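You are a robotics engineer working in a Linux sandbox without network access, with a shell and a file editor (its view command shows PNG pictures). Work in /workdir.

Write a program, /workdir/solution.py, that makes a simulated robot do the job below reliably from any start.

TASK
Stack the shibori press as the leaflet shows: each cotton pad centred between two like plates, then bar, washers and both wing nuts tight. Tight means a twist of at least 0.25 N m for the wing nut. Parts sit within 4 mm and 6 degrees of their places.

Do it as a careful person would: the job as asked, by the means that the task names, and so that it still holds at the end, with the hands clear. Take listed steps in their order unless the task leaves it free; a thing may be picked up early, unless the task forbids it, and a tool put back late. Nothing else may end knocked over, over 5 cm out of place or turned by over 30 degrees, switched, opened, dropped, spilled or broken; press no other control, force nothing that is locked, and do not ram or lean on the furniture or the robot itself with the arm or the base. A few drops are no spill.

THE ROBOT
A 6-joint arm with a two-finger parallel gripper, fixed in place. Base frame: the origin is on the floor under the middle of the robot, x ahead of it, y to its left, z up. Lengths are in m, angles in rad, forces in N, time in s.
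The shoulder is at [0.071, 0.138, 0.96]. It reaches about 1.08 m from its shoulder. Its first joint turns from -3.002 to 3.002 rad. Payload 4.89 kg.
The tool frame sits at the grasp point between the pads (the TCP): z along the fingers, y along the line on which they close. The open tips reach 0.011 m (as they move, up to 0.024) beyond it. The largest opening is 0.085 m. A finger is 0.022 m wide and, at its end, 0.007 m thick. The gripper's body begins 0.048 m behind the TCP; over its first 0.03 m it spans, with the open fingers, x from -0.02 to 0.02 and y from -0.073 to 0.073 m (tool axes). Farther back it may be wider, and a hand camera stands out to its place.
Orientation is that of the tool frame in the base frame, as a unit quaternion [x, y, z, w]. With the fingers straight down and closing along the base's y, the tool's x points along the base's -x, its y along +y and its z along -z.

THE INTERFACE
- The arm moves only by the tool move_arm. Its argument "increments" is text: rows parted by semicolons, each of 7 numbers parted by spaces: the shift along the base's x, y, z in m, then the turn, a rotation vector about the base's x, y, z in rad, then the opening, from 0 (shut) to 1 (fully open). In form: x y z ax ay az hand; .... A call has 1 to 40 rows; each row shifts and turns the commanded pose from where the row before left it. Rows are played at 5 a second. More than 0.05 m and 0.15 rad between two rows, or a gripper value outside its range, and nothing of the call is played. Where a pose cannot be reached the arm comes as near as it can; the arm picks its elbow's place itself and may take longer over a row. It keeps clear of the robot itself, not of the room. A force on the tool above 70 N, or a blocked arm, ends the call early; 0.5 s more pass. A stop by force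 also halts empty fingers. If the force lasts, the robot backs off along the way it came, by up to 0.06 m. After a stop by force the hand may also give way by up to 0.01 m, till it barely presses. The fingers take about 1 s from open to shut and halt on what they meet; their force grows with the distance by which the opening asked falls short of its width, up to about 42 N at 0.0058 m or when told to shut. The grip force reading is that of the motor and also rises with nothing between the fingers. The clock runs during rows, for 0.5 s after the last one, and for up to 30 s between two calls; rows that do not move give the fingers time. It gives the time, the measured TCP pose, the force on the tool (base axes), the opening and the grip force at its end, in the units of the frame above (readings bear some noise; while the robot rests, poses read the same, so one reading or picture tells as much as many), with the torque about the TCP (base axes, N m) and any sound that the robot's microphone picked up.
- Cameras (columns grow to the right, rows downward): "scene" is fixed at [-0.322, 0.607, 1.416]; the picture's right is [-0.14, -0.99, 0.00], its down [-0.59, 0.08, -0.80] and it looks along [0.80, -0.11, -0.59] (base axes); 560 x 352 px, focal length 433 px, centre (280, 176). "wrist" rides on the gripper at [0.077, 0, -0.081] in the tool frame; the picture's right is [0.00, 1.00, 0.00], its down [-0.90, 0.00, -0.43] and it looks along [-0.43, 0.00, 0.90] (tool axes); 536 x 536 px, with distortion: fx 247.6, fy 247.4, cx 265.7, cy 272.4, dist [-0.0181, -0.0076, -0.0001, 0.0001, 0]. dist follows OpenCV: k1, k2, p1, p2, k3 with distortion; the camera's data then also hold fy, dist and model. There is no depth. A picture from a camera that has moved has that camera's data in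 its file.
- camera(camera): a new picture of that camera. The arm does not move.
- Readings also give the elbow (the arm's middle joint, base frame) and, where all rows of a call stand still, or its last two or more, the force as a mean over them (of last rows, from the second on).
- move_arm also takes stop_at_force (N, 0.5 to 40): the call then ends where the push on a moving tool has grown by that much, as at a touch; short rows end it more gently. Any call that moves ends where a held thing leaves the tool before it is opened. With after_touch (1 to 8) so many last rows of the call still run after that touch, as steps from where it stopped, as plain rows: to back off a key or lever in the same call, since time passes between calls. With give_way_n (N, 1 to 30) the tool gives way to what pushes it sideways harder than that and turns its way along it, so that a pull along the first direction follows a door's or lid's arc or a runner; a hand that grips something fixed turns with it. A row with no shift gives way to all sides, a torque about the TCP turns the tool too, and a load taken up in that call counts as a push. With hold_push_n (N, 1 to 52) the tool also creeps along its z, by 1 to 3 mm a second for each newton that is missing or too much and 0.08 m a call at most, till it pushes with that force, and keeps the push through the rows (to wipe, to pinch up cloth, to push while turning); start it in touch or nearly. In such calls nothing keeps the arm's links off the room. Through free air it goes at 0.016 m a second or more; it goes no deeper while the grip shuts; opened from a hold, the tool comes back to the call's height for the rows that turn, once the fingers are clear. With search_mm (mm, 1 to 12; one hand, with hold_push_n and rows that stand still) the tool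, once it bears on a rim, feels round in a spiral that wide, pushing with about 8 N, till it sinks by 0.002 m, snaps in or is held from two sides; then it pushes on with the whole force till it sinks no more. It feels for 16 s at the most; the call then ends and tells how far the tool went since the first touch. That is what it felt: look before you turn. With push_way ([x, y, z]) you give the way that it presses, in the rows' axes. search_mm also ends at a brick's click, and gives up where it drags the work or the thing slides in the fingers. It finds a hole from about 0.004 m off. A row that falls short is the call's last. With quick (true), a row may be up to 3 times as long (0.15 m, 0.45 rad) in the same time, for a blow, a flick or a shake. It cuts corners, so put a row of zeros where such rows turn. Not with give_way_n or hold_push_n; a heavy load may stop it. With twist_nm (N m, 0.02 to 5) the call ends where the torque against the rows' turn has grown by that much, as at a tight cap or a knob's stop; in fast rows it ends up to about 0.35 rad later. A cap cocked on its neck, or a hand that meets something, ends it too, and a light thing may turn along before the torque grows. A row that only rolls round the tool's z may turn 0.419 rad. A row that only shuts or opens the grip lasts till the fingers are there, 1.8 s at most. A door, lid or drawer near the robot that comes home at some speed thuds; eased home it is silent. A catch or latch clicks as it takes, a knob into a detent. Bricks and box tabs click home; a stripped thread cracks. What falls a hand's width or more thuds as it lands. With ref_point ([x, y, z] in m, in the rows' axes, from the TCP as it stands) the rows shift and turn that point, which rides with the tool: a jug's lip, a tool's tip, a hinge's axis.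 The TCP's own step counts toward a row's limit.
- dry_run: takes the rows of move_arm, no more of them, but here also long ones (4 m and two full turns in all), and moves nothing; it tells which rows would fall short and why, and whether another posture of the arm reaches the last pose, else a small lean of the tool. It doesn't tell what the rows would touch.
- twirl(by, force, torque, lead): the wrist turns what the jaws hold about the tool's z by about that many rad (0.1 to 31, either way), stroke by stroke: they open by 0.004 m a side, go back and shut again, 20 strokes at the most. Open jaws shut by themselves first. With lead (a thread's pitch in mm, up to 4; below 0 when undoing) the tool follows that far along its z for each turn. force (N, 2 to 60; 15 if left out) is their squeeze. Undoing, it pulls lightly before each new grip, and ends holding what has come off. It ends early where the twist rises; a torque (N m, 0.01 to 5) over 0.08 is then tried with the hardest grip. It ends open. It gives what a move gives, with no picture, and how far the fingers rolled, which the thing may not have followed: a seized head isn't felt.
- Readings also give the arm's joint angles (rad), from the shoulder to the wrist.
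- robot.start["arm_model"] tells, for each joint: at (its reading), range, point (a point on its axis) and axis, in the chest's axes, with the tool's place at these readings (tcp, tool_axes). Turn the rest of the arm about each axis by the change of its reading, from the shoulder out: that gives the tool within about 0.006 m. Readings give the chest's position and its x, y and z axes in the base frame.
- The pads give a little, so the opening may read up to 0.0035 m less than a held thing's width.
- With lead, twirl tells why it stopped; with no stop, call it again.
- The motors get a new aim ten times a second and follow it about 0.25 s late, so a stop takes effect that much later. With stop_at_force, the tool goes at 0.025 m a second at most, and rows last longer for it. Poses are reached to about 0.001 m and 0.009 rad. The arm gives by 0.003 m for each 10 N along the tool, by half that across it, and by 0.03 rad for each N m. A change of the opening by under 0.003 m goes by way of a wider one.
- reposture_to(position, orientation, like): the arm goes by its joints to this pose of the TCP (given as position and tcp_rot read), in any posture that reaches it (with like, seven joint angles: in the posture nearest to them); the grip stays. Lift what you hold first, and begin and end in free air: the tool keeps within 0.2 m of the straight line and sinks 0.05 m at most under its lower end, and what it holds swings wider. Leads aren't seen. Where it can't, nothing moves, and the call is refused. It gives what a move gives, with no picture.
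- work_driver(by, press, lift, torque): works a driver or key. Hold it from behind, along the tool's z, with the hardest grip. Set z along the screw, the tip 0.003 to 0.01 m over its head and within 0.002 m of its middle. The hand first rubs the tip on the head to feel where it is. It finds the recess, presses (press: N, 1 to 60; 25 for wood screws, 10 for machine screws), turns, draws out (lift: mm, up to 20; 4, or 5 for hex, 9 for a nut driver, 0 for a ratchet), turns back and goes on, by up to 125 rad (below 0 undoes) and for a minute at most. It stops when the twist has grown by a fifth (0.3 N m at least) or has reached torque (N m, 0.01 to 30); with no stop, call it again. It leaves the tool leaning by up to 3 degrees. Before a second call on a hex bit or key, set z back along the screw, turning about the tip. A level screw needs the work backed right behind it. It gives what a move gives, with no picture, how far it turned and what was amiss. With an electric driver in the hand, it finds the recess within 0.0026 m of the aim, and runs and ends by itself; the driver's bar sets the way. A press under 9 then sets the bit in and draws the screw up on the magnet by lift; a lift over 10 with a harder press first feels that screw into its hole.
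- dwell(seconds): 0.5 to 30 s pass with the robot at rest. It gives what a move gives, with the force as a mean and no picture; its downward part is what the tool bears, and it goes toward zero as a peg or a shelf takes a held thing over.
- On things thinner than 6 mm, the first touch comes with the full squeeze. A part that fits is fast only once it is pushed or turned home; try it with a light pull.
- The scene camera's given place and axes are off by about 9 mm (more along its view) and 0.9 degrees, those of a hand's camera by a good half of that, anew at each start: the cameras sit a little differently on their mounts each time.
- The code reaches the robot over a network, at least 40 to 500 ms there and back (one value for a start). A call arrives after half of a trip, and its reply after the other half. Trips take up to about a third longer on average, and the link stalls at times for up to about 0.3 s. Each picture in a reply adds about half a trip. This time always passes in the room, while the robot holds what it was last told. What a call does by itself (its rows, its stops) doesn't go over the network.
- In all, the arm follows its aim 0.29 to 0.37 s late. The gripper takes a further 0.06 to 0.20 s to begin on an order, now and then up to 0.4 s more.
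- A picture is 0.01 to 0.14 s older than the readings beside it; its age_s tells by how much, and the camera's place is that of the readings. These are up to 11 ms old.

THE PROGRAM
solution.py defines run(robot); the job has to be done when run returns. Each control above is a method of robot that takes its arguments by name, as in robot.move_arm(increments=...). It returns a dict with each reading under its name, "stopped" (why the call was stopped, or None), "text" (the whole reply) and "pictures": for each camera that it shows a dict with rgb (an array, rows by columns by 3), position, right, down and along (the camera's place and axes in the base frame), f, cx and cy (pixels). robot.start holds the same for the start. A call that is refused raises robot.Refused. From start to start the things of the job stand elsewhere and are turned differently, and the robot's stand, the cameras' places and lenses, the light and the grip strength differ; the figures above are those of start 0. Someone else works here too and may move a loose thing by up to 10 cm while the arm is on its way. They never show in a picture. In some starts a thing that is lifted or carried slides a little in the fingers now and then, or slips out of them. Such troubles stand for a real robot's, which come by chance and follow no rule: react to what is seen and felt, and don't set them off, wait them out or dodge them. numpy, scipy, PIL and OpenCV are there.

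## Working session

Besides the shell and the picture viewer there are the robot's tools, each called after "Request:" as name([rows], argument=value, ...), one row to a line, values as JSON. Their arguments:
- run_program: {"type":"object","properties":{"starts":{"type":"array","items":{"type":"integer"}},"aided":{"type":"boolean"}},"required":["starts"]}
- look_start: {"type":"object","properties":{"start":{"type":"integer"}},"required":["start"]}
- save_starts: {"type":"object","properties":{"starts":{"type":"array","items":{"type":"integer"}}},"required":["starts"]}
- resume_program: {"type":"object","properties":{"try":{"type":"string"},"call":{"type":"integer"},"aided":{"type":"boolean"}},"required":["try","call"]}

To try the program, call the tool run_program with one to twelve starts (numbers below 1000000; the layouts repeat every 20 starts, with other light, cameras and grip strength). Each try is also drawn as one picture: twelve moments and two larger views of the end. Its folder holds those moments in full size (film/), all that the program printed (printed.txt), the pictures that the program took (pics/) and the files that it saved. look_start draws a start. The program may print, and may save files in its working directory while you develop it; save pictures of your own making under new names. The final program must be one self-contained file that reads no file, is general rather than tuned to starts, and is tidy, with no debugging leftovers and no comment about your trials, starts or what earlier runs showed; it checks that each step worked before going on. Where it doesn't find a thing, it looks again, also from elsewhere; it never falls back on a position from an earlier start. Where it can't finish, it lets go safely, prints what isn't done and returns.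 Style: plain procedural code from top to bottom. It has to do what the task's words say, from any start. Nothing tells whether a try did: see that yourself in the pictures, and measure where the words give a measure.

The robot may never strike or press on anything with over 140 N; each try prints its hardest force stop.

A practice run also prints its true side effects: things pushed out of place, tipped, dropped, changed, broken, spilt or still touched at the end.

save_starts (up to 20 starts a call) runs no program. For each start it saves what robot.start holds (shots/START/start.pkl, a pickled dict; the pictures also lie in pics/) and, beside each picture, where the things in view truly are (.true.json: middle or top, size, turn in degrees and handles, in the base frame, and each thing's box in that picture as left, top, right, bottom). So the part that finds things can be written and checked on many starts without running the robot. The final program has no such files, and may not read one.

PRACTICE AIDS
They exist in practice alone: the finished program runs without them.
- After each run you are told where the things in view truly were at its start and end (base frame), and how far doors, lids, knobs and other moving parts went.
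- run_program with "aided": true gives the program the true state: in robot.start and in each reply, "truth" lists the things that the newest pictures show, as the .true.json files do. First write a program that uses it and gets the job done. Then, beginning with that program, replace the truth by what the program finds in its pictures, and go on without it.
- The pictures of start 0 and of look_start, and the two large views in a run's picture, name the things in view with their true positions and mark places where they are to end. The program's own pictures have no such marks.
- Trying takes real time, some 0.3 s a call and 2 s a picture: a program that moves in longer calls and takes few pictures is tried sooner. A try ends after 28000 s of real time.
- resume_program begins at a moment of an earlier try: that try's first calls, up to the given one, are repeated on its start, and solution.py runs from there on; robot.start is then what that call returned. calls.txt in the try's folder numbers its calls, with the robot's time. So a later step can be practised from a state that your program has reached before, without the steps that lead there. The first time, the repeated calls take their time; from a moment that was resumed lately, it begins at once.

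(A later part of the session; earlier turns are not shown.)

Request:
run_program(starts=[20,21,22,23,24,25,26,27,28,29,30,31])

```text
start 20: the program ran to its end; ended at 1595 s after 742 calls; force stops 0; side effects: none; picture: runs/014_start20/film.png
truly, at the start (base frame, m): press base middle [0.599, 0.61, 0.824], turned 142.0 degrees; red diamond plate middle [0.359, 0.691, 0.762], turned -45.0 degrees; pleated cotton pad middle [0.696, 0.197, 0.756], turned -135.0 degrees; red diamond plate middle [0.596, 0.306, 0.762], turned -45.0 degrees; yellow round plate middle [0.433, 0.765, 0.762], turned -45.0 degrees; pleated cotton pad middle [0.78, 0.28, 0.756], turned -135.0 degrees; yellow round plate middle [0.744, 0.454, 0.762], turned -45.0 degrees; green square plate middle [0.285, 0.617, 0.762], turned -45.0 degrees; pleated cotton pad middle [0.864, 0.382, 0.756], turned -136.0 degrees; green square plate middle [0.67, 0.38, 0.762], turned -45.0 degrees; clamp bar middle [0.447, 0.468, 0.756], turned -45.0 degrees; steel washer middle [0.179, 0.716, 0.759], turned 135.0 degrees; steel washer middle [0.228, 0.765, 0.759], turned 135.0 degrees; wing nut middle [0.295, 0.818, 0.759], turned -129.0 degrees; wing nut middle [0.331, 0.868, 0.759], turned 135.0 degrees
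truly, at the end (base frame, m): press base middle [0.599, 0.61, 0.824], turned 142.0 degrees; red diamond plate middle [0.6, 0.61, 0.775], turned -38.0 degrees; pleated cotton pad middle [0.598, 0.611, 0.846], turned 142.0 degrees; red diamond plate middle [0.598, 0.61, 0.797], turned -38.0 degrees; yellow round plate middle [0.6, 0.61, 0.827], turned 142.0 degrees; pleated cotton pad middle [0.6, 0.61, 0.816], turned 142.0 degrees; yellow round plate middle [0.6, 0.61, 0.805], turned -38.0 degrees; green square plate middle [0.598, 0.61, 0.857], turned 143.0 degrees; pleated cotton pad middle [0.598, 0.61, 0.786], turned 142.0 degrees; green square plate middle [0.6, 0.61, 0.835], turned -38.0 degrees; clamp bar middle [0.599, 0.61, 0.868], turned -38.0 degrees; steel washer middle [0.653, 0.567, 0.876], turned 19.0 degrees; steel washer middle [0.543, 0.653, 0.876], turned 29.0 degrees; wing nut middle [0.544, 0.653, 0.887], turned 113.0 degrees; wing nut middle [0.654, 0.567, 0.888], turned -145.0 degrees; shibori press leaflet middle [0.741, 0.732, 0.873], turned -46.0 degrees
Not done: the wing nuts could not be tightened. Still to do: tightening the wing nuts.
end 1594.7 [' 619.3 PICK FAILED washe']

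start 21: the program did not end by itself; ended at 907 s after 318 calls; force stops 0; side effects: none; picture: runs/014_start21/film.png
truly, at the start (base frame, m): press base middle [0.526, 0.32, 0.824], turned -102.0 degrees; red diamond plate middle [0.324, 0.444, 0.762], turned -45.0 degrees; pleated cotton pad middle [0.661, -0.051, 0.756], turned -135.0 degrees; red diamond plate middle [0.56, 0.058, 0.762], turned -45.0 degrees; yellow round plate middle [0.398, 0.518, 0.762], turned -45.0 degrees; pleated cotton pad middle [0.744, 0.033, 0.756], turned -135.0 degrees; yellow round plate middle [0.709, 0.207, 0.762], turned -45.0 degrees; green square plate middle [0.249, 0.369, 0.762], turned -45.0 degrees; pleated cotton pad middle [0.828, 0.116, 0.756], turned -135.0 degrees; green square plate middle [0.635, 0.133, 0.762], turned -45.0 degrees; clamp bar middle [0.412, 0.221, 0.756], turned -45.0 degrees; steel washer middle [0.143, 0.468, 0.759], turned 135.0 degrees; steel washer middle [0.193, 0.518, 0.759], turned 135.0 degrees; wing nut middle [0.246, 0.571, 0.759], turned 135.0 degrees; wing nut middle [0.295, 0.62, 0.759], turned 135.0 degrees; press board middle [0.484, 0.293, 0.751], turned -45.0 degrees
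truly, at the end (base frame, m): press base middle [0.526, 0.32, 0.824], turned -102.0 degrees; red diamond plate middle [0.439, 0.316, 0.76], turned -98.0 degrees; pleated cotton pad middle [0.661, -0.051, 0.756], turned -135.0 degrees; red diamond plate middle [0.527, 0.32, 0.775], turned 78.0 degrees; yellow round plate middle [0.398, 0.518, 0.762], turned -45.0 degrees; pleated cotton pad middle [0.526, 0.319, 0.786], turned -102.0 degrees; yellow round plate middle [0.709, 0.207, 0.762], turned -45.0 degrees; green square plate middle [0.249, 0.369, 0.762], turned -45.0 degrees; pleated cotton pad middle [0.828, 0.116, 0.756], turned -135.0 degrees; green square plate middle [0.635, 0.132, 0.762], turned -45.0 degrees; clamp bar middle [0.412, 0.221, 0.756], turned -45.0 degrees; steel washer middle [0.143, 0.468, 0.759], turned 135.0 degrees; steel washer middle [0.193, 0.518, 0.759], turned 135.0 degrees; wing nut middle [0.246, 0.571, 0.759], turned 135.0 degrees; wing nut middle [0.295, 0.621, 0.759], turned 135.0 degrees; tie-dyed t-shirt middle [0.234, 0.795, 0.772], its own corners (two of the hem, then the upper outer ends) [[0.174, 0.848, 0.741], [0.231, 0.802, 0.741], [0.199, 0.691, 0.741], [0.249, 0.888, 0.741]], the middle of its top edge [0.277, 0.719, 0.745], 21% lying open

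start 22: the program ran to its end; ended at 1660 s after 758 calls; force stops 0; side effects: none; picture: runs/014_start22/film.png
truly, at the start (base frame, m): press base middle [0.573, 0.525, 0.824], turned -11.0 degrees; red diamond plate middle [0.359, 0.62, 0.762], turned -45.0 degrees; pleated cotton pad middle [0.696, 0.126, 0.756], turned -135.0 degrees; red diamond plate middle [0.596, 0.235, 0.762], turned -45.0 degrees; yellow round plate middle [0.433, 0.695, 0.762], turned -45.0 degrees; pleated cotton pad middle [0.78, 0.21, 0.756], turned -135.0 degrees; yellow round plate middle [0.744, 0.384, 0.762], turned -45.0 degrees; green square plate middle [0.285, 0.546, 0.762], turned -45.0 degrees; pleated cotton pad middle [0.863, 0.293, 0.756], turned -135.0 degrees; green square plate middle [0.67, 0.309, 0.762], turned -45.0 degrees; clamp bar middle [0.427, 0.424, 0.756], turned 163.0 degrees; steel washer middle [0.179, 0.645, 0.759], turned 135.0 degrees; steel washer middle [0.228, 0.695, 0.759], turned 135.0 degrees; wing nut middle [0.281, 0.748, 0.759], turned 135.0 degrees; wing nut middle [0.331, 0.797, 0.759], turned 135.0 degrees; press board middle [0.52, 0.47, 0.751], turned -45.0 degrees
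truly, at the end (base frame, m): press base middle [0.572, 0.524, 0.824], turned -11.0 degrees; red diamond plate middle [0.571, 0.524, 0.775], turned 170.0 degrees; pleated cotton pad middle [0.573, 0.525, 0.846], turned 169.0 degrees; red diamond plate middle [0.572, 0.525, 0.797], turned -10.0 degrees; yellow round plate middle [0.572, 0.524, 0.805], turned 170.0 degrees; pleated cotton pad middle [0.573, 0.525, 0.816], turned 170.0 degrees; yellow round plate middle [0.574, 0.524, 0.827], turned -10.0 degrees; green square plate middle [0.572, 0.524, 0.857], turned 170.0 degrees; pleated cotton pad middle [0.572, 0.524, 0.786], turned 169.0 degrees; green square plate middle [0.572, 0.525, 0.835], turned -10.0 degrees; clamp bar middle [0.572, 0.525, 0.868], turned 169.0 degrees; steel washer middle [0.64, 0.511, 0.876], turned 76.0 degrees; steel washer middle [0.503, 0.537, 0.876], turned 87.0 degrees; wing nut middle [0.641, 0.512, 0.888], turned -120.0 degrees; wing nut middle [0.504, 0.537, 0.887], turned 82.0 degrees; shibori press leaflet middle [0.723, 0.674, 0.873], turned -45.0 degrees
Not done: the wing nuts could not be tightened. Still to do: tightening the wing nuts.
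end 1659.6 [' 447.8 PLACE FAILED 6 p[']

start 23: the program ran to its end; ended at 1575 s after 752 calls; force stops 0; side effects: none; picture: runs/014_start23/film.png
truly, at the start (base frame, m): press base middle [0.55, 0.571, 0.824], turned -45.0 degrees; red diamond plate middle [0.359, 0.691, 0.762], turned -45.0 degrees; pleated cotton pad middle [0.696, 0.197, 0.756], turned -135.0 degrees; red diamond plate middle [0.596, 0.306, 0.762], turned -45.0 degrees; yellow round plate middle [0.433, 0.765, 0.762], turned -45.0 degrees; pleated cotton pad middle [0.78, 0.28, 0.756], turned -135.0 degrees; yellow round plate middle [0.744, 0.454, 0.762], turned -45.0 degrees; green square plate middle [0.285, 0.617, 0.762], turned -45.0 degrees; pleated cotton pad middle [0.863, 0.364, 0.756], turned -135.0 degrees; green square plate middle [0.67, 0.38, 0.762], turned -45.0 degrees; clamp bar middle [0.447, 0.468, 0.756], turned -45.0 degrees; steel washer middle [0.179, 0.716, 0.759], turned 135.0 degrees; steel washer middle [0.228, 0.765, 0.759], turned 135.0 degrees; wing nut middle [0.301, 0.812, 0.759], turned -42.0 degrees; wing nut middle [0.322, 0.851, 0.759], turned 72.0 degrees; press board middle [0.52, 0.541, 0.751], turned -45.0 degrees
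truly, at the end (base frame, m): press base middle [0.549, 0.571, 0.824], turned -44.0 degrees; red diamond plate middle [0.549, 0.572, 0.775], turned -45.0 degrees; pleated cotton pad middle [0.55, 0.571, 0.846], turned 135.0 degrees; red diamond plate middle [0.549, 0.571, 0.797], turned -45.0 degrees; yellow round plate middle [0.55, 0.571, 0.805], turned 135.0 degrees; pleated cotton pad middle [0.549, 0.572, 0.786], turned 136.0 degrees; yellow round plate middle [0.55, 0.571, 0.827], turned -45.0 degrees; green square plate middle [0.549, 0.571, 0.857], turned 136.0 degrees; pleated cotton pad middle [0.551, 0.571, 0.816], turned 135.0 degrees; green square plate middle [0.549, 0.571, 0.835], turned -45.0 degrees; clamp bar middle [0.549, 0.571, 0.868], turned -44.0 degrees; steel washer middle [0.598, 0.522, 0.876], turned 22.0 degrees; steel washer middle [0.498, 0.62, 0.876], turned -166.0 degrees; wing nut middle [0.499, 0.62, 0.887], turned -81.0 degrees; wing nut middle [0.599, 0.522, 0.888], turned -139.0 degrees; press board middle [0.52, 0.541, 0.751], turned -45.0 degrees
Not done: the wing nuts could not be tightened. Still to do: tightening the wing nuts.
end 1575.3 []

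start 24: the program ran to its end; ended at 1861 s after 848 calls; force stops 0; side effects: none; picture: runs/014_start24/film.png
truly, at the start (base frame, m): press base middle [0.479, 0.359, 0.824], turned -45.0 degrees; red diamond plate middle [0.288, 0.479, 0.762], turned -45.0 degrees; pleated cotton pad middle [0.625, -0.015, 0.756], turned -135.0 degrees; red diamond plate middle [0.525, 0.094, 0.762], turned -45.0 degrees; yellow round plate middle [0.362, 0.553, 0.762], turned -45.0 degrees; pleated cotton pad middle [0.709, 0.068, 0.756], turned -135.0 degrees; yellow round plate middle [0.674, 0.242, 0.762], turned -45.0 degrees; green square plate middle [0.214, 0.405, 0.762], turned -45.0 degrees; pleated cotton pad middle [0.792, 0.152, 0.756], turned -135.0 degrees; green square plate middle [0.599, 0.168, 0.762], turned -45.0 degrees; clamp bar middle [0.353, 0.254, 0.756], turned 168.0 degrees; steel washer middle [0.108, 0.504, 0.759], turned 135.0 degrees; steel washer middle [0.157, 0.553, 0.759], turned 135.0 degrees; wing nut middle [0.21, 0.606, 0.759], turned 135.0 degrees; wing nut middle [0.26, 0.656, 0.759], turned 135.0 degrees; tie-dyed t-shirt middle [0.198, 0.83, 0.772], its own corners (two of the hem, then the upper outer ends) [[0.139, 0.883, 0.741], [0.196, 0.838, 0.741], [0.163, 0.726, 0.741], [0.214, 0.924, 0.741]], the middle of its top edge [0.241, 0.755, 0.745], 21% lying open
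truly, at the end (base frame, m): press base middle [0.478, 0.358, 0.824], turned -45.0 degrees; red diamond plate middle [0.478, 0.357, 0.775], turned -45.0 degrees; pleated cotton pad middle [0.477, 0.358, 0.846], turned 135.0 degrees; red diamond plate middle [0.48, 0.358, 0.797], turned -45.0 degrees; yellow round plate middle [0.48, 0.358, 0.805], turned 135.0 degrees; pleated cotton pad middle [0.479, 0.358, 0.786], turned 135.0 degrees; yellow round plate middle [0.479, 0.358, 0.827], turned -45.0 degrees; green square plate middle [0.479, 0.359, 0.857], turned 135.0 degrees; pleated cotton pad middle [0.479, 0.358, 0.816], turned 136.0 degrees; green square plate middle [0.478, 0.359, 0.835], turned -45.0 degrees; clamp bar middle [0.478, 0.359, 0.867], turned 135.0 degrees; steel washer middle [0.527, 0.309, 0.876], turned 23.0 degrees; steel washer middle [0.428, 0.408, 0.876], turned 22.0 degrees; wing nut middle [0.429, 0.407, 0.887], turned 78.0 degrees; wing nut middle [0.528, 0.309, 0.888], turned -149.0 degrees; press board middle [0.449, 0.329, 0.751], turned -45.0 degrees
Not done: the wing nuts could not be tightened. Still to do: tightening the wing nuts.
end 1860.6 [' 120.5 PLACE FAILED 0 p[', ' 372.2 PLACE FAILED 3 p[', ' 713.8 PLACE FAILED 8 p[']

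start 25: the program ran to its end; ended at 1594 s after 787 calls; force stops 0; side effects: none; picture: runs/014_start25/film.png
truly, at the start (base frame, m): press base middle [0.502, 0.539, 0.824], turned -60.0 degrees; red diamond plate middle [0.288, 0.62, 0.762], turned -45.0 degrees; pleated cotton pad middle [0.625, 0.126, 0.756], turned -135.0 degrees; red diamond plate middle [0.525, 0.235, 0.762], turned -45.0 degrees; yellow round plate middle [0.362, 0.695, 0.762], turned -45.0 degrees; pleated cotton pad middle [0.709, 0.21, 0.756], turned -135.0 degrees; yellow round plate middle [0.674, 0.384, 0.762], turned -45.0 degrees; green square plate middle [0.214, 0.546, 0.762], turned -45.0 degrees; pleated cotton pad middle [0.792, 0.293, 0.756], turned -135.0 degrees; green square plate middle [0.599, 0.309, 0.762], turned -45.0 degrees; clamp bar middle [0.356, 0.438, 0.756], turned 87.0 degrees; steel washer middle [0.108, 0.645, 0.759], turned 135.0 degrees; steel washer middle [0.157, 0.695, 0.759], turned 135.0 degrees; wing nut middle [0.21, 0.748, 0.759], turned 135.0 degrees; wing nut middle [0.254, 0.777, 0.759], turned -140.0 degrees; press board middle [0.449, 0.47, 0.751], turned -45.0 degrees
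truly, at the end (base frame, m): press base middle [0.502, 0.538, 0.824], turned -60.0 degrees; red diamond plate middle [0.502, 0.539, 0.775], turned -60.0 degrees; pleated cotton pad middle [0.501, 0.539, 0.846], turned -61.0 degrees; red diamond plate middle [0.502, 0.538, 0.797], turned -60.0 degrees; yellow round plate middle [0.501, 0.538, 0.805], turned -60.0 degrees; pleated cotton pad middle [0.502, 0.538, 0.816], turned -60.0 degrees; yellow round plate middle [0.502, 0.539, 0.827], turned 119.0 degrees; green square plate middle [0.501, 0.538, 0.857], turned -61.0 degrees; pleated cotton pad middle [0.503, 0.539, 0.786], turned -60.0 degrees; green square plate middle [0.502, 0.537, 0.835], turned 119.0 degrees; clamp bar middle [0.501, 0.538, 0.868], turned 120.0 degrees; steel washer middle [0.537, 0.478, 0.876], turned 161.0 degrees; steel washer middle [0.466, 0.599, 0.876], turned -173.0 degrees; wing nut middle [0.537, 0.478, 0.888], turned -135.0 degrees; wing nut middle [0.467, 0.599, 0.887], turned 142.0 degrees; press board middle [0.449, 0.47, 0.751], turned -45.0 degrees
Not done: the wing nuts could not be tightened. Still to do: tightening the wing nuts.
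end 1593.7 [' 664.1 PICK FAILED washe']

start 26: the program ran to its end; ended at 1287 s after 445 calls; force stops 0; side effects: none; picture: runs/014_start26/film.png
truly, at the start (base frame, m): press base middle [0.444, 0.465, 0.824], turned -45.0 degrees; red diamond plate middle [0.253, 0.585, 0.762], turned -45.0 degrees; pleated cotton pad middle [0.59, 0.091, 0.756], turned -135.0 degrees; red diamond plate middle [0.49, 0.2, 0.762], turned -45.0 degrees; yellow round plate middle [0.327, 0.659, 0.762], turned -45.0 degrees; pleated cotton pad middle [0.674, 0.174, 0.756], turned -135.0 degrees; yellow round plate middle [0.638, 0.348, 0.762], turned -45.0 degrees; green square plate middle [0.179, 0.511, 0.762], turned -45.0 degrees; pleated cotton pad middle [0.757, 0.258, 0.756], turned -135.0 degrees; green square plate middle [0.564, 0.274, 0.762], turned -45.0 degrees; clamp bar middle [0.313, 0.378, 0.756], turned 88.0 degrees; steel washer middle [0.072, 0.61, 0.759], turned 135.0 degrees; steel washer middle [0.122, 0.659, 0.759], turned 135.0 degrees; wing nut middle [0.175, 0.712, 0.759], turned 135.0 degrees; wing nut middle [0.225, 0.762, 0.759], turned 135.0 degrees; press board middle [0.414, 0.435, 0.751], turned -45.0 degrees
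truly, at the end (base frame, m): press base middle [0.444, 0.465, 0.824], turned -45.0 degrees; red diamond plate middle [0.445, 0.466, 0.775], turned -45.0 degrees; pleated cotton pad middle [0.443, 0.465, 0.845], turned 135.0 degrees; red diamond plate middle [0.444, 0.464, 0.797], turned -45.0 degrees; yellow round plate middle [0.443, 0.465, 0.826], turned 135.0 degrees; pleated cotton pad middle [0.443, 0.466, 0.786], turned 135.0 degrees; yellow round plate middle [0.443, 0.464, 0.805], turned -45.0 degrees; green square plate middle [0.444, 0.464, 0.856], turned 135.0 degrees; pleated cotton pad middle [0.443, 0.465, 0.815], turned 135.0 degrees; green square plate middle [0.444, 0.465, 0.834], turned -44.0 degrees; clamp bar middle [0.444, 0.464, 0.867], turned -44.0 degrees; steel washer middle [0.072, 0.61, 0.759], turned 135.0 degrees; steel washer middle [0.394, 0.514, 0.876], turned 23.0 degrees; wing nut middle [0.175, 0.712, 0.759], turned 135.0 degrees; wing nut middle [0.225, 0.762, 0.759], turned 135.0 degrees; tie-dyed t-shirt middle [0.163, 0.936, 0.772], its own corners (two of the hem, then the upper outer ends) [[0.104, 0.989, 0.741], [0.161, 0.944, 0.741], [0.128, 0.832, 0.741], [0.179, 1.03, 0.741]], the middle of its top edge [0.206, 0.861, 0.745], 21% lying open
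Not done: the washer could not be put in its place. Still to do: washer, wing nut, wing nut, tightening the wing nuts.
end 1287.1 [' 712.6 PICK FAILED washe', ' 781.7 PICK FAILED washe', ' 856.8 PICK FAILED washe', ' 924.7 PICK FAILED washe', ' 994.1 PICK FAILED washe', '1083.8 PICK FAILED washe', '1153.0 PICK FAILED washe', '1221.6 PICK FAILED washe']

start 27: the program ran to its end; ended at 1686 s after 725 calls; force stops 0; side effects: none; picture: runs/014_start27/film.png
truly, at the start (base frame, m): press base middle [0.457, 0.478, 0.824], turned -49.0 degrees; red diamond plate middle [0.253, 0.585, 0.762], turned -45.0 degrees; pleated cotton pad middle [0.59, 0.091, 0.756], turned -135.0 degrees; red diamond plate middle [0.49, 0.2, 0.762], turned -45.0 degrees; yellow round plate middle [0.327, 0.659, 0.762], turned -45.0 degrees; pleated cotton pad middle [0.692, 0.18, 0.756], turned 131.0 degrees; yellow round plate middle [0.638, 0.348, 0.762], turned -45.0 degrees; green square plate middle [0.179, 0.511, 0.762], turned -45.0 degrees; pleated cotton pad middle [0.757, 0.258, 0.756], turned -135.0 degrees; green square plate middle [0.564, 0.274, 0.762], turned -45.0 degrees; clamp bar middle [0.341, 0.362, 0.756], turned -45.0 degrees; steel washer middle [0.072, 0.61, 0.759], turned 135.0 degrees; steel washer middle [0.122, 0.659, 0.759], turned 135.0 degrees; wing nut middle [0.175, 0.712, 0.759], turned 135.0 degrees; wing nut middle [0.225, 0.762, 0.759], turned 135.0 degrees; press board middle [0.414, 0.435, 0.751], turned -45.0 degrees
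truly, at the end (base frame, m): press base middle [0.456, 0.478, 0.824], turned -49.0 degrees; red diamond plate middle [0.456, 0.478, 0.775], turned -49.0 degrees; pleated cotton pad middle [0.455, 0.478, 0.846], turned 131.0 degrees; red diamond plate middle [0.456, 0.478, 0.797], turned -49.0 degrees; yellow round plate middle [0.457, 0.477, 0.827], turned 130.0 degrees; pleated cotton pad middle [0.457, 0.478, 0.816], turned 131.0 degrees; yellow round plate middle [0.456, 0.477, 0.805], turned -49.0 degrees; green square plate middle [0.456, 0.478, 0.857], turned 131.0 degrees; pleated cotton pad middle [0.456, 0.479, 0.786], turned 131.0 degrees; green square plate middle [0.456, 0.477, 0.835], turned -49.0 degrees; clamp bar middle [0.456, 0.479, 0.868], turned -49.0 degrees; steel washer middle [0.502, 0.426, 0.876], turned 14.0 degrees; steel washer middle [0.409, 0.531, 0.876], turned -169.0 degrees; wing nut middle [0.41, 0.531, 0.887], turned 107.0 degrees; wing nut middle [0.502, 0.425, 0.888], turned -150.0 degrees; press board middle [0.414, 0.435, 0.751], turned -45.0 degrees
Not done: the wing nuts could not be tightened. Still to do: tightening the wing nuts.
end 1685.9 []

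start 28: the program ran to its end; ended at 1552 s after 715 calls; force stops 0; side effects: none; picture: runs/014_start28/film.png
truly, at the start (base frame, m): press base middle [0.557, 0.42, 0.824], turned 132.0 degrees; red diamond plate middle [0.394, 0.585, 0.762], turned -45.0 degrees; pleated cotton pad middle [0.732, 0.091, 0.756], turned -135.0 degrees; red diamond plate middle [0.631, 0.2, 0.762], turned -45.0 degrees; yellow round plate middle [0.468, 0.659, 0.762], turned -45.0 degrees; pleated cotton pad middle [0.815, 0.174, 0.756], turned -135.0 degrees; yellow round plate middle [0.78, 0.348, 0.762], turned -45.0 degrees; green square plate middle [0.32, 0.511, 0.762], turned -45.0 degrees; pleated cotton pad middle [0.898, 0.258, 0.756], turned -135.0 degrees; green square plate middle [0.705, 0.274, 0.762], turned -45.0 degrees; clamp bar middle [0.483, 0.362, 0.756], turned -45.0 degrees; steel washer middle [0.214, 0.61, 0.759], turned 135.0 degrees; steel washer middle [0.263, 0.659, 0.759], turned 135.0 degrees; wing nut middle [0.316, 0.712, 0.759], turned 135.0 degrees; wing nut middle [0.341, 0.764, 0.759], turned -12.0 degrees; press board middle [0.555, 0.435, 0.751], turned -45.0 degrees
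truly, at the end (base frame, m): press base middle [0.557, 0.42, 0.824], turned 132.0 degrees; red diamond plate middle [0.556, 0.42, 0.775], turned -48.0 degrees; pleated cotton pad middle [0.559, 0.419, 0.816], turned 132.0 degrees; red diamond plate middle [0.557, 0.421, 0.797], turned -48.0 degrees; yellow round plate middle [0.558, 0.419, 0.827], turned 132.0 degrees; pleated cotton pad middle [0.557, 0.421, 0.786], turned 132.0 degrees; yellow round plate middle [0.557, 0.42, 0.805], turned -48.0 degrees; green square plate middle [0.558, 0.42, 0.857], turned 132.0 degrees; pleated cotton pad middle [0.558, 0.421, 0.846], turned 132.0 degrees; green square plate middle [0.558, 0.42, 0.835], turned -48.0 degrees; clamp bar middle [0.558, 0.42, 0.868], turned -48.0 degrees; steel washer middle [0.603, 0.368, 0.876], turned 16.0 degrees; steel washer middle [0.51, 0.472, 0.876], turned 36.0 degrees; wing nut middle [0.51, 0.472, 0.887], turned 136.0 degrees; wing nut middle [0.604, 0.368, 0.888], turned 35.0 degrees; press board middle [0.555, 0.435, 0.751], turned -45.0 degrees
Not done: the wing nuts could not be tightened. Still to do: tightening the wing nuts.
end 1551.5 []

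start 29: the program ran to its end; ended at 1555 s after 753 calls; force stops 0; side effects: none; picture: runs/014_start29/film.png
truly, at the start (base frame, m): press base middle [0.544, 0.445, 0.824], turned 128.0 degrees; red diamond plate middle [0.394, 0.585, 0.762], turned -45.0 degrees; pleated cotton pad middle [0.732, 0.091, 0.756], turned -135.0 degrees; red diamond plate middle [0.631, 0.2, 0.762], turned -45.0 degrees; yellow round plate middle [0.468, 0.659, 0.762], turned -45.0 degrees; pleated cotton pad middle [0.815, 0.174, 0.756], turned -135.0 degrees; yellow round plate middle [0.78, 0.348, 0.762], turned -45.0 degrees; green square plate middle [0.32, 0.511, 0.762], turned -45.0 degrees; pleated cotton pad middle [0.898, 0.258, 0.756], turned -135.0 degrees; green square plate middle [0.705, 0.274, 0.762], turned -45.0 degrees; clamp bar middle [0.483, 0.362, 0.756], turned -45.0 degrees; steel washer middle [0.214, 0.61, 0.759], turned 135.0 degrees; steel washer middle [0.263, 0.659, 0.759], turned 135.0 degrees; wing nut middle [0.316, 0.712, 0.759], turned 135.0 degrees; wing nut middle [0.366, 0.762, 0.759], turned 135.0 degrees; press board middle [0.555, 0.435, 0.751], turned -45.0 degrees
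truly, at the end (base frame, m): press base middle [0.544, 0.445, 0.824], turned 128.0 degrees; red diamond plate middle [0.543, 0.444, 0.775], turned -52.0 degrees; pleated cotton pad middle [0.544, 0.444, 0.816], turned 128.0 degrees; red diamond plate middle [0.543, 0.446, 0.797], turned -52.0 degrees; yellow round plate middle [0.544, 0.443, 0.805], turned 128.0 degrees; pleated cotton pad middle [0.543, 0.445, 0.786], turned 128.0 degrees; green square plate middle [0.544, 0.444, 0.835], turned 128.0 degrees; pleated cotton pad middle [0.543, 0.445, 0.846], turned 127.0 degrees; green square plate middle [0.544, 0.444, 0.857], turned -52.0 degrees; clamp bar middle [0.543, 0.444, 0.868], turned -52.0 degrees; steel washer middle [0.587, 0.39, 0.876], turned 28.0 degrees; steel washer middle [0.5, 0.5, 0.876], turned -171.0 degrees; wing nut middle [0.501, 0.5, 0.888], turned 150.0 degrees; wing nut middle [0.587, 0.39, 0.888], turned -149.0 degrees; press board middle [0.555, 0.435, 0.751], turned -45.0 degrees; shibori press leaflet middle [0.759, 0.638, 0.873], turned -45.0 degrees
Not done: the wing nuts could not be tightened. Still to do: tightening the wing nuts.
end 1555.4 [' 702.1 PLACE FAILED 12 p']

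start 30: the program ran to its end; ended at 1664 s after 748 calls; force stops 0; side effects: none; picture: runs/014_start30/film.png
truly, at the start (base frame, m): press base middle [0.577, 0.591, 0.824], turned 151.0 degrees; red diamond plate middle [0.359, 0.691, 0.762], turned -45.0 degrees; pleated cotton pad middle [0.696, 0.197, 0.756], turned -135.0 degrees; red diamond plate middle [0.596, 0.306, 0.762], turned -45.0 degrees; yellow round plate middle [0.433, 0.765, 0.762], turned -45.0 degrees; pleated cotton pad middle [0.78, 0.28, 0.756], turned -135.0 degrees; yellow round plate middle [0.744, 0.454, 0.762], turned -45.0 degrees; green square plate middle [0.285, 0.617, 0.762], turned -45.0 degrees; pleated cotton pad middle [0.863, 0.364, 0.756], turned -135.0 degrees; green square plate middle [0.67, 0.38, 0.762], turned -45.0 degrees; clamp bar middle [0.447, 0.468, 0.756], turned -45.0 degrees; steel washer middle [0.179, 0.716, 0.759], turned 135.0 degrees; steel washer middle [0.228, 0.765, 0.759], turned 135.0 degrees; wing nut middle [0.281, 0.818, 0.759], turned 135.0 degrees; wing nut middle [0.32, 0.862, 0.759], turned -102.0 degrees; press board middle [0.52, 0.541, 0.751], turned -45.0 degrees
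truly, at the end (base frame, m): press base middle [0.577, 0.591, 0.824], turned 151.0 degrees; red diamond plate middle [0.577, 0.592, 0.775], turned -29.0 degrees; pleated cotton pad middle [0.577, 0.591, 0.846], turned 152.0 degrees; red diamond plate middle [0.577, 0.592, 0.797], turned -29.0 degrees; yellow round plate middle [0.577, 0.592, 0.827], turned 151.0 degrees; pleated cotton pad middle [0.577, 0.592, 0.816], turned 152.0 degrees; yellow round plate middle [0.577, 0.592, 0.805], turned -28.0 degrees; green square plate middle [0.576, 0.591, 0.857], turned 151.0 degrees; pleated cotton pad middle [0.576, 0.591, 0.786], turned 151.0 degrees; green square plate middle [0.576, 0.591, 0.835], turned -28.0 degrees; clamp bar middle [0.576, 0.591, 0.868], turned -29.0 degrees; steel washer middle [0.638, 0.558, 0.876], turned 45.0 degrees; steel washer middle [0.515, 0.624, 0.876], turned 38.0 degrees; wing nut middle [0.515, 0.625, 0.887], turned 146.0 degrees; wing nut middle [0.638, 0.558, 0.888], turned 38.0 degrees; shibori press leaflet middle [0.723, 0.744, 0.873], turned -45.0 degrees
Not done: the wing nuts could not be tightened. Still to do: tightening the wing nuts.
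end 1663.5 []

start 31: the program ran to its end; ended at 1269 s after 460 calls; force stops 0; side effects: none; picture: runs/014_start31/film.png
truly, at the start (base frame, m): press base middle [0.518, 0.572, 0.824], turned -133.0 degrees; red diamond plate middle [0.324, 0.656, 0.762], turned -45.0 degrees; pleated cotton pad middle [0.661, 0.162, 0.756], turned -135.0 degrees; red diamond plate middle [0.56, 0.27, 0.762], turned -45.0 degrees; yellow round plate middle [0.398, 0.73, 0.762], turned -45.0 degrees; pleated cotton pad middle [0.744, 0.245, 0.756], turned -135.0 degrees; yellow round plate middle [0.709, 0.419, 0.762], turned -45.0 degrees; green square plate middle [0.249, 0.582, 0.762], turned -45.0 degrees; pleated cotton pad middle [0.828, 0.328, 0.756], turned -135.0 degrees; green square plate middle [0.635, 0.345, 0.762], turned -45.0 degrees; clamp bar middle [0.412, 0.433, 0.756], turned -45.0 degrees; steel washer middle [0.143, 0.681, 0.759], turned 135.0 degrees; steel washer middle [0.193, 0.73, 0.759], turned 135.0 degrees; wing nut middle [0.246, 0.783, 0.759], turned 135.0 degrees; wing nut middle [0.321, 0.834, 0.759], turned -49.0 degrees
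truly, at the end (base frame, m): press base middle [0.518, 0.572, 0.824], turned -133.0 degrees; red diamond plate middle [0.519, 0.571, 0.775], turned -133.0 degrees; pleated cotton pad middle [0.519, 0.572, 0.845], turned -133.0 degrees; red diamond plate middle [0.519, 0.573, 0.797], turned 47.0 degrees; yellow round plate middle [0.52, 0.572, 0.805], turned -133.0 degrees; pleated cotton pad middle [0.519, 0.571, 0.815], turned -133.0 degrees; yellow round plate middle [0.519, 0.572, 0.826], turned 47.0 degrees; green square plate middle [0.518, 0.572, 0.856], turned -133.0 degrees; pleated cotton pad middle [0.519, 0.572, 0.786], turned -133.0 degrees; green square plate middle [0.519, 0.572, 0.834], turned 47.0 degrees; clamp bar middle [0.519, 0.572, 0.867], turned 47.0 degrees; steel washer middle [0.143, 0.681, 0.759], turned 135.0 degrees; steel washer middle [0.566, 0.622, 0.876], turned 114.0 degrees; wing nut middle [0.246, 0.783, 0.759], turned 135.0 degrees; wing nut middle [0.321, 0.834, 0.759], turned -49.0 degrees; tie-dyed t-shirt middle [0.234, 1.007, 0.772], its own corners (two of the hem, then the upper outer ends) [[0.174, 1.06, 0.741], [0.231, 1.014, 0.741], [0.199, 0.903, 0.741], [0.249, 1.1, 0.741]], the middle of its top edge [0.277, 0.931, 0.745], 21% lying open
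Not done: the washer could not be put in its place. Still to do: washer, wing nut, wing nut, tightening the wing nuts.
end 1269.0 [' 721.2 PICK FAILED washe', ' 785.8 PICK FAILED washe', ' 858.2 PICK FAILED washe', ' 926.5 PICK FAILED washe', '1001.4 PICK FAILED washe', '1073.3 PICK FAILED washe', '1142.0 PICK FAILED washe', '1207.7 PICK FAILED washe']
```

```bash
cd /workdir; grep -v "conf \|pic " runs/014_start28/log.txt | awk '/place 12/{f=1} f' | cut -c1-170 | head -130
```

```text
 719.3 place 12 p[509.6 473.2 916.4] F[0.2 0.6 1.2] M[0.04, 0.0, -0.03] gap38.2 stopped in row 5: the force on the tool changed by as much a z-goal 6.8
 722.3    roll -3.13 w-1.57 p[511.1 471.3 916. ] F[ 0.6 -3.5  2.2] M[0.04, -0.01, 0.03] gap38.2 
 729.5 regrip None p[509.5 473.  915.5] F[ 1.1 -0.2 -0.3] M[0.0, 0.04, 0.01] gap38.6 
 732.5    roll -3.14 w-1.57 p[511.  471.1 914.8] F[ 3.3 -4.1  2.1] M[-0.01, -0.2, 0.07] gap38.6 
 739.9 regrip None p[509.6 472.7 914.4] F[ 1.  -0.2  1.1] M[0.01, 0.03, 0.04] gap38.4 
 743.0    roll -3.14 w-1.57 p[510.8 471.4 913.8] F[ 3.1 -4.2  2.3] M[-0.06, 0.04, 0.04] gap38.4 
 750.4 regrip None p[509.7 472.7 913.1] F[1.1 0.1 0.4] M[0.01, -0.01, 0.03] gap38.4 
 753.4    roll -3.14 w-1.57 p[510.7 471.6 912.4] F[ 1.9 -3.8 -0.6] M[-0.17, 0.07, 0.04] gap38.4 
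 760.2 regrip None p[509.3 473.1 912.3] F[0.5 0.4 3.4] M[-0.05, 0.14, -0.01] gap38.4 
 763.2    roll -3.14 w-1.56 p[511.2 471.  911.7] F[ 3.2 -3.6  1.9] M[-0.03, 0.02, 0.05] gap38.4 
 770.4 regrip None p[509.9 472.7 911.2] F[0.1 0.6 1.2] M[0.0, 0.02, -0.01] gap38.8 
 773.4    roll -3.14 w-1.57 p[510.6 471.7 910.9] F[ 2.7 -1.   2.6] M[0.05, 0.03, 0.04] gap38.8 
 780.1 regrip None p[509.2 473.4 909.5] F[ 1.4 -0.1  0.5] M[0.01, 0.03, -0.03] gap38.3 
 783.1    roll -3.14 w-1.57 p[511.1 470.9 908.8] F[ 0.8 -4.1 -0.8] M[-0.02, 0.0, 0.05] gap38.3 
 790.4 regrip None p[510.  472.4 909.1] F[ 0.3 -0.7 -0.3] M[-0.02, 0.02, 0.01] gap38.4 
 793.3    roll -3.14 w-1.57 p[510.5 472.  908.4] F[ 1.1 -3.1  3. ] M[-0.02, -0.01, 0.03] gap38.4 
 800.5 regrip None p[509.4 473.  908.2] F[0.8 0.2 0.7] M[-0.02, 0.01, 0.02] gap38.4 
 803.5    roll -3.14 w-1.57 p[510.6 471.5 907.2] F[ 1.8 -3.2  2.2] M[-0.04, 0.01, 0.05] gap38.4 
 810.7 regrip None p[509.8 472.2 906.5] F[-0.4 -0.1 -0.1] M[-0.03, 0.0, 0.0] gap38.4 
 813.7    roll -3.14 w-1.57 p[510.3 471.9 906. ] F[ 2.8 -1.9 -0.1] M[-0.04, 0.03, 0.07] gap38.4 
 820.5 regrip None p[509.5 472.7 905.3] F[-3.   0.2  0. ] M[0.01, 0.0, -0.03] gap38.6 
 823.5    roll -3.14 w-1.57 p[510.7 471.5 904.7] F[ 0.9 -2.6  2.3] M[0.0, 0.05, 0.01] gap38.6 
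 830.9 regrip None p[509.6 472.7 904.3] F[ 0.3 -0.2  0.6] M[-0.04, -0.01, -0.01] gap38.3 
 832.3    roll -0.65 w0.93 p[510.1 472.9 904.2] F[ 0.1 -0.1  1.7] M[0.01, 0.04, 0.02] gap38.3 
 832.3 screw False nut(510.7 472.5 877.1 y178.7 t0.1 s0.00) p[510.1 472.9 904.2] F[ 0.1 -0.1  1.7] M[0.01, 0.04, 0.02] gap38.3 
 842.6 inspect 12 nut(511.0 472.3 877.1 y175.9 t0.0 s0.74) (array([ 0.2,  0.1, -0. ]), True)
 857.6    settle [-0.2 -0.3  0.5] [0.2 0.1 0.4] p[341.2 764.8 794.1] F[-1.4  0.4  0.4] M[0.02, 0.04, 0.03] gap52.9 
 859.6    settle [ 0.4  0.2 -0.3] [ 0.2  0.1 -0.1] p[340.6 764.3 781.4] F[-0.9  0.   0.2] M[0.0, 0.01, -0.01] gap52.9 
 863.2 pick nut(341.9 763.9 748.3 y-13.9 t2.3 s0.62) p[341.1 763.8 801.3] F[ 0.2 -0.2  1.1] M[-0.04, -0.02, -0.02] gap38.2  [-0.2 -0.  33.4] rot[  0.   0. -90.]
 869.0   held [-0.5 -0.4 33.4] rot[  0.    0.1 -89.9] s0.72
 873.7    settle [-0.1 -0.4 -0.4] [0. 0. 0.] p[604.5 368.3 934.9] F[ 0.3  0.1 -1.4] M[-0.02, 0.0, 0.0] gap38.2 
 875.9    lower True p[605.  368.1 931.2] F[0.7 0.  0.5] M[-0.01, 0.01, 0.02] gap38.2 stopped in row 8: the force on the tool changed by as much a
 880.0   entered p[603.7 368.3 917.2] F[0.4 0.7 1.1] M[0.0, -0.05, 0.04] gap38.2 stopped in row 5: it sank and bears again, or is held from t
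 880.0 place 13 p[603.7 368.3 917.2] F[0.4 0.7 1.1] M[0.0, -0.05, 0.04] gap38.2 stopped in row 5: it sank and bears again, or is held from t z-goal 6.7
 883.0    roll -3.15 w-1.56 p[604.1 367.8 916.5] F[-0.4 -0.8  3.4] M[0.05, -0.01, 0.02] gap38.2 
 889.8 regrip None p[603.9 368.3 916.6] F[-1.1  0.8  1.2] M[-0.09, 0.03, 0.04] gap38.5 
 892.8    roll -3.15 w-1.58 p[603.6 367.8 916. ] F[-0.5 -2.6  4. ] M[0.03, -0.01, 0.05] gap38.5 
 900.2 regrip None p[603.9 368.2 914.9] F[ 0.4 -0.1  0.7] M[0.01, -0.07, 0.03] gap38.2 
 903.2    roll -3.14 w-1.58 p[603.8 367.8 914.3] F[-1.9 -3.2  2.6] M[0.02, 0.02, 0.02] gap38.2 
 910.0 regrip None p[603.7 368.4 914.3] F[-0.4 -0.3 -0.5] M[0.03, -0.02, 0.03] gap38.3 
 913.0    roll -3.14 w-1.57 p[604.  367.4 913.8] F[-2.1 -3.4  2. ] M[0.02, 0.01, 0.04] gap38.3 
 920.2 regrip None p[603.7 368.3 913.4] F[-1.8 -0.8  0.9] M[0.01, -0.06, -0.05] gap38.3 
 923.1    roll -3.14 w-1.57 p[603.9 367.5 912.7] F[-0.4 -0.7  3.6] M[0.01, 0.05, -0.01] gap38.3 
 930.1 regrip None p[604.  368.3 911.7] F[0.2 0.  0.2] M[-0.03, -0.01, 0.0] gap38.5 
 933.1    roll -3.14 w-1.57 p[603.9 367.7 911.2] F[-1.4 -2.4  0.4] M[0.02, -0.01, 0.05] gap38.5 
 939.9 regrip None p[604.  367.9 911.1] F[-3.3  1.4  0.2] M[-0.04, 0.0, 0.06] gap38.5 
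 942.9    roll -3.14 w-1.57 p[603.7 367.9 910.2] F[0.2 1.3 3.3] M[0.02, 0.03, 0.05] gap38.5 
 949.5 regrip None p[603.9 368.2 909.5] F[ 0.1 -0.5 -0.2] M[-0.05, 0.03, 0.03] gap38.6 
 952.5    roll -3.14 w-1.58 p[603.8 367.8 908.9] F[-1.7 -2.9  2.4] M[0.0, -0.02, 0.01] gap38.6 
 959.7 regrip None p[604.2 368.  908.8] F[-0.3 -0.4  0.5] M[-0.01, 0.06, 0.01] gap38.4 
 962.7    roll -3.14 w-1.57 p[604.  367.7 908. ] F[-0.1 -0.4  2.2] M[0.02, -0.18, 0.02] gap38.4 
 969.4 regrip None p[603.9 368.2 907.6] F[0.6 0.1 0.6] M[-0.03, 0.0, 0.02] gap38.4 
 972.4    roll -3.14 w-1.58 p[604.  368.  906.9] F[-0.2 -2.8 -0.2] M[-0.01, -0.06, 0.04] gap38.4 
 979.7 regrip None p[604.1 368.  906.1] F[-0.2  0.3  0. ] M[-0.07, 0.19, -0.01] gap38.4 
 982.8    roll -3.14 w-1.57 p[603.7 368.2 905.7] F[0.2 0.6 2.5] M[0.0, 0.04, 0.01] gap38.4 
 990.5 regrip None p[603.7 368.4 905.5] F[ 1.  -0.2 -0.1] M[-0.03, 0.01, 0.03] gap38.6 
 992.0    roll -0.61 w0.97 p[604.  368.4 905.4] F[ 0.5 -0.5  0.1] M[-0.04, -0.03, 0.03] gap38.6 
 992.0 screw False nut(604.6 368.6 877.1 y167.3 t0.3 s0.00) p[604.  368.4 905.4] F[ 0.5 -0.5  0.1] M[-0.04, -0.03, 0.03] gap38.6 
1003.8 inspect 13 nut(604.4 368.3 877.1 y-15.0 t0.0 s0.73) (array([ 0.1, -0.3, -0. ]), True)
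1006.5 inspect 14 nut(511.2 472.5 877.1 y-3.7 t0.0 s0.73) (array([ 0.3,  0.4, -0. ]), True)
1019.5    settle [-0.5 -0.  -0.3] [ 0.4 -0.1  0.1] p[511.2 472.5 910.4] F[-0.2  0.7  0.5] M[0.01, 0.02, 0.03] gap53.0 
1021.3 grip_nut True p[510.5 472.6 910.2] F[-3.3 -0.6  2.1] M[0.0, 0.01, 0.0] gap38.5 
1022.5    roll -0.30 w0.61 p[510.5 472.5 910. ] F[-0.4 -0.7 -0.3] M[0.01, 0.03, 0.0] gap38.5 
1023.5    roll -0.30 w0.31 p[510.6 472.4 910. ] F[-0.8 -0.6 -0.6] M[-0.02, 0.01, 0.06] gap38.5 
1024.5    roll -0.30 w0.01 p[510.7 472.3 909.9] F[ 0.4 -0.6  0.6] M[-0.02, 0.01, 0.03] gap38.5 
1025.5    roll -0.30 w-0.29 p[510.8 472.2 909.9] F[ 0.3 -0.7  0.4] M[0.0, -0.02, 0.07] gap38.5 
1026.5    roll -0.30 w-0.59 p[510.8 472.1 909.8] F[ 0.  -0.3  3.3] M[0.02, 0.03, 0.05] gap38.5 
1027.5    roll -0.30 w-0.89 p[510.6 471.8 909.9] F[ 0.7 -0.4  2.1] M[-0.03, 0.01, 0.02] gap38.5 
1028.5    roll -0.30 w-1.19 p[510.5 471.7 909.9] F[-0.7 -0.5  0.5] M[0.01, -0.07, 0.04] gap38.5 
1029.5    roll -0.30 w-1.49 p[510.4 471.6 909.8] F[-0.9  0.2  3.1] M[0.03, 0.0, 0.04] gap38.5 
1036.3 regrip None p[510.2 472.1 908.9] F[-0.5 -3.5  0.4] M[-0.03, -0.03, -0.02] gap38.8 
1037.3    roll -0.30 w1.35 p[510.2 472.1 908.8] F[ 0.4 -1.  -0.5] M[0.0, 0.05, 0.01] gap38.8 
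1038.3    roll -0.30 w1.05 p[510.3 472.  908.8] F[-0.8 -0.6  0.6] M[0.04, -0.04, 0.08] gap38.8 
1039.3    roll -0.30 w0.74 p[510.2 472.  908.7] F[-2.8  0.5  0.1] M[-0.02, -0.04, 0.06] gap38.8 
1040.5    roll -0.30 w0.45 p[510.1 472.  908.6] F[1.1 4.  0.9] M[0.02, 0.06, 0.08] gap38.8 
1041.4    roll -0.30 w0.15 p[510.1 472.  908.6] F[-3.   0.4 -0.3] M[-0.01, 0.01, 0.09] gap38.8 
1042.4    roll -0.30 w-0.15 p[510.1 472.  908.5] F[-3.4  0.6  0.1] M[-0.03, -0.02, 0.08] gap38.8 
1043.4    roll -0.30 w-0.45 p[510.1 472.  908.4] F[ 0.3 -0.6 -0.8] M[0.02, 0.02, 0.09] gap38.8 
1044.4    roll -0.30 w-0.75 p[510.1 472.1 908.4] F[-2.9  0.4  0.5] M[-0.03, 0.07, 0.16] gap38.8 
1045.4    roll -0.28 w-1.03 p[510.1 472.1 908.5] F[-0.2  0.1  0. ] M[-0.02, 0.0, 0.18] gap38.8 
1046.4    roll -0.26 w-1.28 p[510.1 472.1 908.4] F[ 1.1 -0.3 -0.9] M[0.02, 0.0, 0.23] gap38.8 
1053.4 regrip None p[510.1 472.2 908.5] F[-0.4 -0.6  0. ] M[0.01, -0.03, 0.01] gap38.5 
1054.4    roll -0.30 w1.56 p[510.1 472.3 908.3] F[0.6 0.  0.5] M[0.01, 0.08, 0.27] gap38.9 
1055.4    roll -0.17 w1.38 p[510.1 472.3 908. ] F[ 0.5  0.8 -0.1] M[0.01, -0.05, 0.24] gap38.9 
1057.3    roll -0.20 w1.17 p[510.1 472.3 908.1] F[ 0.4  0.3 -0.4] M[0.01, -0.02, -0.03] gap37.1 
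1057.3 screw False nut(510.7 472.5 875.9 y13.2 t0.0 s0.00) p[510.1 472.3 908.1] F[ 0.4  0.3 -0.4] M[0.01, -0.02, -0.03] gap37.1 
1068.8 inspect 14 nut(604.7 368.0 877.1 y-18.6 t0.0 s0.71) (array([ 0.4, -0.3, -0. ]), True)
1080.5    settle [-0.   0.1 -0. ] [-0.1 -0.2 -0. ] p[604.6 368.5 910.1] F[-0.3  0.1  0. ] M[-0.01, -0.04, -0.02] gap52.5 
1082.3 grip_nut True p[603.9 368.  910.2] F[0.1 0.4 2.5] M[0.02, 0.17, 0.01] gap38.1 
1083.4    roll -0.30 w0.56 p[603.8 368.  910.2] F[ 0.5  1.2 -0.3] M[-0.04, 0.02, 0.19] gap38.1 
1084.4    roll -0.25 w0.32 p[603.9 368.1 910.1] F[-4.  -2.3  0.6] M[-0.02, 0.04, 0.21] gap38.1 
1085.4    roll -0.23 w0.09 p[603.9 368.1 910. ] F[ 0.2 -0.5 -0.7] M[0.0, 0.02, 0.18] gap38.1 
1086.4    roll -0.26 w-0.18 p[603.9 368.  909.9] F[-0.2 -0.6  0.1] M[0.02, 0.01, 0.19] gap38.1 
1087.4    roll -0.25 w-0.43 p[603.9 368.  909.8] F[-0.5 -0.1  2.7] M[0.0, 0.01, 0.19] gap38.1 
1088.4    roll -0.25 w-0.67 p[604.  368.1 909.7] F[-1.8 -2.7  1.8] M[0.07, 0.04, 0.21] gap38.1 
1089.4    roll -0.23 w-0.90 p[604.  368.1 909.2] F[-0.6 -0.1  1.7] M[0.06, 0.08, 0.18] gap38.1 
1090.4    roll -0.26 w-1.16 p[604.1 368.  909.1] F[-2.  -1.3  2.8] M[-0.03, 0.03, 0.31] gap38.1 
1091.4    roll -0.13 w-1.29 p[604. 368. 909.] F[ 0.4 -0.4  3.5] M[0.01, 0.04, 0.24] gap38.1 
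1097.9 regrip None p[604.1 367.6 909.5] F[-1.4 -3.6  0.5] M[0.03, 0.04, 0.0] gap38.8 
1098.9    roll -0.30 w1.54 p[604.  367.9 908.5] F[-0.3 -1.1  0. ] M[-0.02, -0.06, 0.15] gap38.1 
1100.0    roll -0.29 w1.25 p[603.9 367.9 908.6] F[ 0.1 -0.5  0.6] M[0.01, 0.01, -0.22] gap34.5 
1101.0    roll -0.30 w0.96 p[603.8 367.9 908.8] F[0.7 0.2 0.3] M[0.02, -0.03, 0.13] gap15.1 
1101.0 screw False nut(604.6 368.6 876.5 y167.7 t0.0 s0.00) p[603.8 367.9 908.8] F[0.7 0.2 0.3] M[0.02, -0.03, 0.13] gap15.1 
1111.2 inspect 14 nut(510.9 472.3 875.9 y32.2 t0.0 s0.64) (array([ 0.3,  0. , -0. ]), True)
1125.3    settle [ 0.   0.5 -0.3] [ 0.3  0.3 -0. ] p[510.7 472.  909.2] F[ 0.   0.4 -0.5] M[-0.03, -0.01, -0.01] gap53.2 
1127.1 grip_nut True p[510.4 471.8 909.4] F[-1.2 -3.2 -0.4] M[-0.08, -0.07, 0.04] gap38.5 
1128.1    roll -0.30 w1.24 p[510.2 472.3 908.5] F[-0.6 -0.3  0.8] M[-0.02, 0.02, 0.09] gap37.9 
1130.7    roll -0.30 w0.92 p[510.2 472.3 908.9] F[-0.6  0.5 -2.3] M[-0.02, -0.01, -0.3] gap33.1 
1130.7 screw False nut(510.7 472.5 875.8 y-2.8 t0.0 s0.00) p[510.2 472.3 908.9] F[-0.6  0.5 -2.3] M[-0.02, -0.01, -0.3] gap33.1 
1141.8 inspect 14 nut(604.5 368.4 876.5 y58.1 t0.0 s0.74) (array([ 0.1, -0.2, -0. ]), True)
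1152.0    settle [ 0.2 -0.  -0. ] [-0.1 -0.2 -0.1] p[604.4 368.6 909.5] F[-0.1  0.5  0.3] M[0.02, -0.02, -0.01] gap53.3 
1153.9 grip_nut True p[604.3 368.  909.8] F[-1.1 -2.7  0. ] M[-0.05, 0.02, -0.04] gap38.6 
1154.9    roll -0.30 w-1.24 p[604.3 367.8 909.7] F[-0.7 -4.7 -0.3] M[-0.05, -0.01, 0.28] gap38.6 
1161.7 regrip None p[603.8 368.3 909.8] F[ 0.  -2.9  0.5] M[-0.14, 0.04, 0.0] gap38.4 
1162.7    roll -0.30 w1.60 p[603.4 369.1 909.2] F[-0.8 -0.6  0.9] M[0.0, 0.08, 0.24] gap38.9 
1163.7    roll -0.20 w1.39 p[603.9 368.3 908.8] F[-3.  -1.1 -1. ] M[0.02, 0.06, -0.01] gap37.6 
1164.7    roll -0.30 w1.08 p[603.9 368.4 909.2] F[-0.8  0.7  0.1] M[0.01, 0.04, -0.1] gap15.0 
1164.7 screw False nut(604.6 368.6 876.2 y-4.9 t0.0 s0.00) p[603.9 368.4 909.2] F[-0.8  0.7  0.1] M[0.01, 0.04, -0.1] gap15.0 
1174.3 inspect 14 nut(511.3 472.1 875.8 y35.0 t0.0 s0.64) (array([ 0.7,  0.2, -0. ]), True)
1187.4    settle [0.  0.4 0.7] [ 0.1 -0.1 -0.5] p[510.7 472.1 908. ] F[-0.4  0.5 -0.6] M[-0.01, 0.05, 0.0] gap52.5 
1189.2 grip_nut True p[510.4 471.9 908.2] F[-0.5 -1.2 -0.4] M[-0.07, 0.0, 0.03] gap38.4 
1190.2    roll -0.30 w1.29 p[510.4 471.7 907.8] F[-2.1 -0.9  0. ] M[-0.01, 0.08, 0.15] gap37.8 
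1191.2    roll -0.29 w0.99 p[510.3 471.7 907.9] F[-0.6  1.1  0.7] M[0.01, 0.03, -0.25] gap34.6 
1192.1    roll -0.30 w0.70 p[510.2 471.8 907.8] F[-4.  -2.1  1.2] M[-0.02, 0.06, 0.04] gap14.6 
1192.1 screw False nut(510.7 472.5 875.6 y-16.1 t0.0 s0.00) p[510.2 471.8 907.8] F[-4.  -2.1  1.2] M[-0.02, 0.06, 0.04] gap14.6 
1202.5 inspect 14 nut(604.9 368.3 876.2 y62.4 t0.0 s0.74) (array([ 0.4,  0. , -0. ]), True)
1213.8    settle [ 0.1 -0.5  0. ] [ 0.   0.1 -0. ] p[604.5 369.1 909.2] F[-0.1  0.1 -0.7] M[-0.01, 0.02, 0.0] gap53.2 
1215.6 grip_nut True p[604.2 368.2 909.7] F[-3.9 -2.5  0.4] M[-0.02, 0.03, 0.06] gap38.3 
1216.7    roll -0.30 w-1.16 p[604.2 368.1 909.6] F[-1.  -3.4  0.2] M[-0.19, 0.09, 0.21] gap38.3 
1217.7    roll -0.23 w-1.39 p[604.2 368.  909.5] F[-0.4 -0.5  0.6] M[0.0, 0.02, 0.26] gap38.3 
```

```bash
cd /workdir; ls runs/014_start21; tail -5 runs/014_start21/printed.txt; tail -5 runs/014_start21/calls.txt; grep -v "pic " runs/014_start21/log.txt | tail -30 | cut -c1-200
```

```text
calls.txt
film
film.png
pics
printed.txt
solution.py
314 899.6 s camera
315 903.0 s move_arm
316 903.2 s camera
317 906.4 s move_arm
318 906.6 s cameragrep: runs/014_start21/log.txt: No such file or directory
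```

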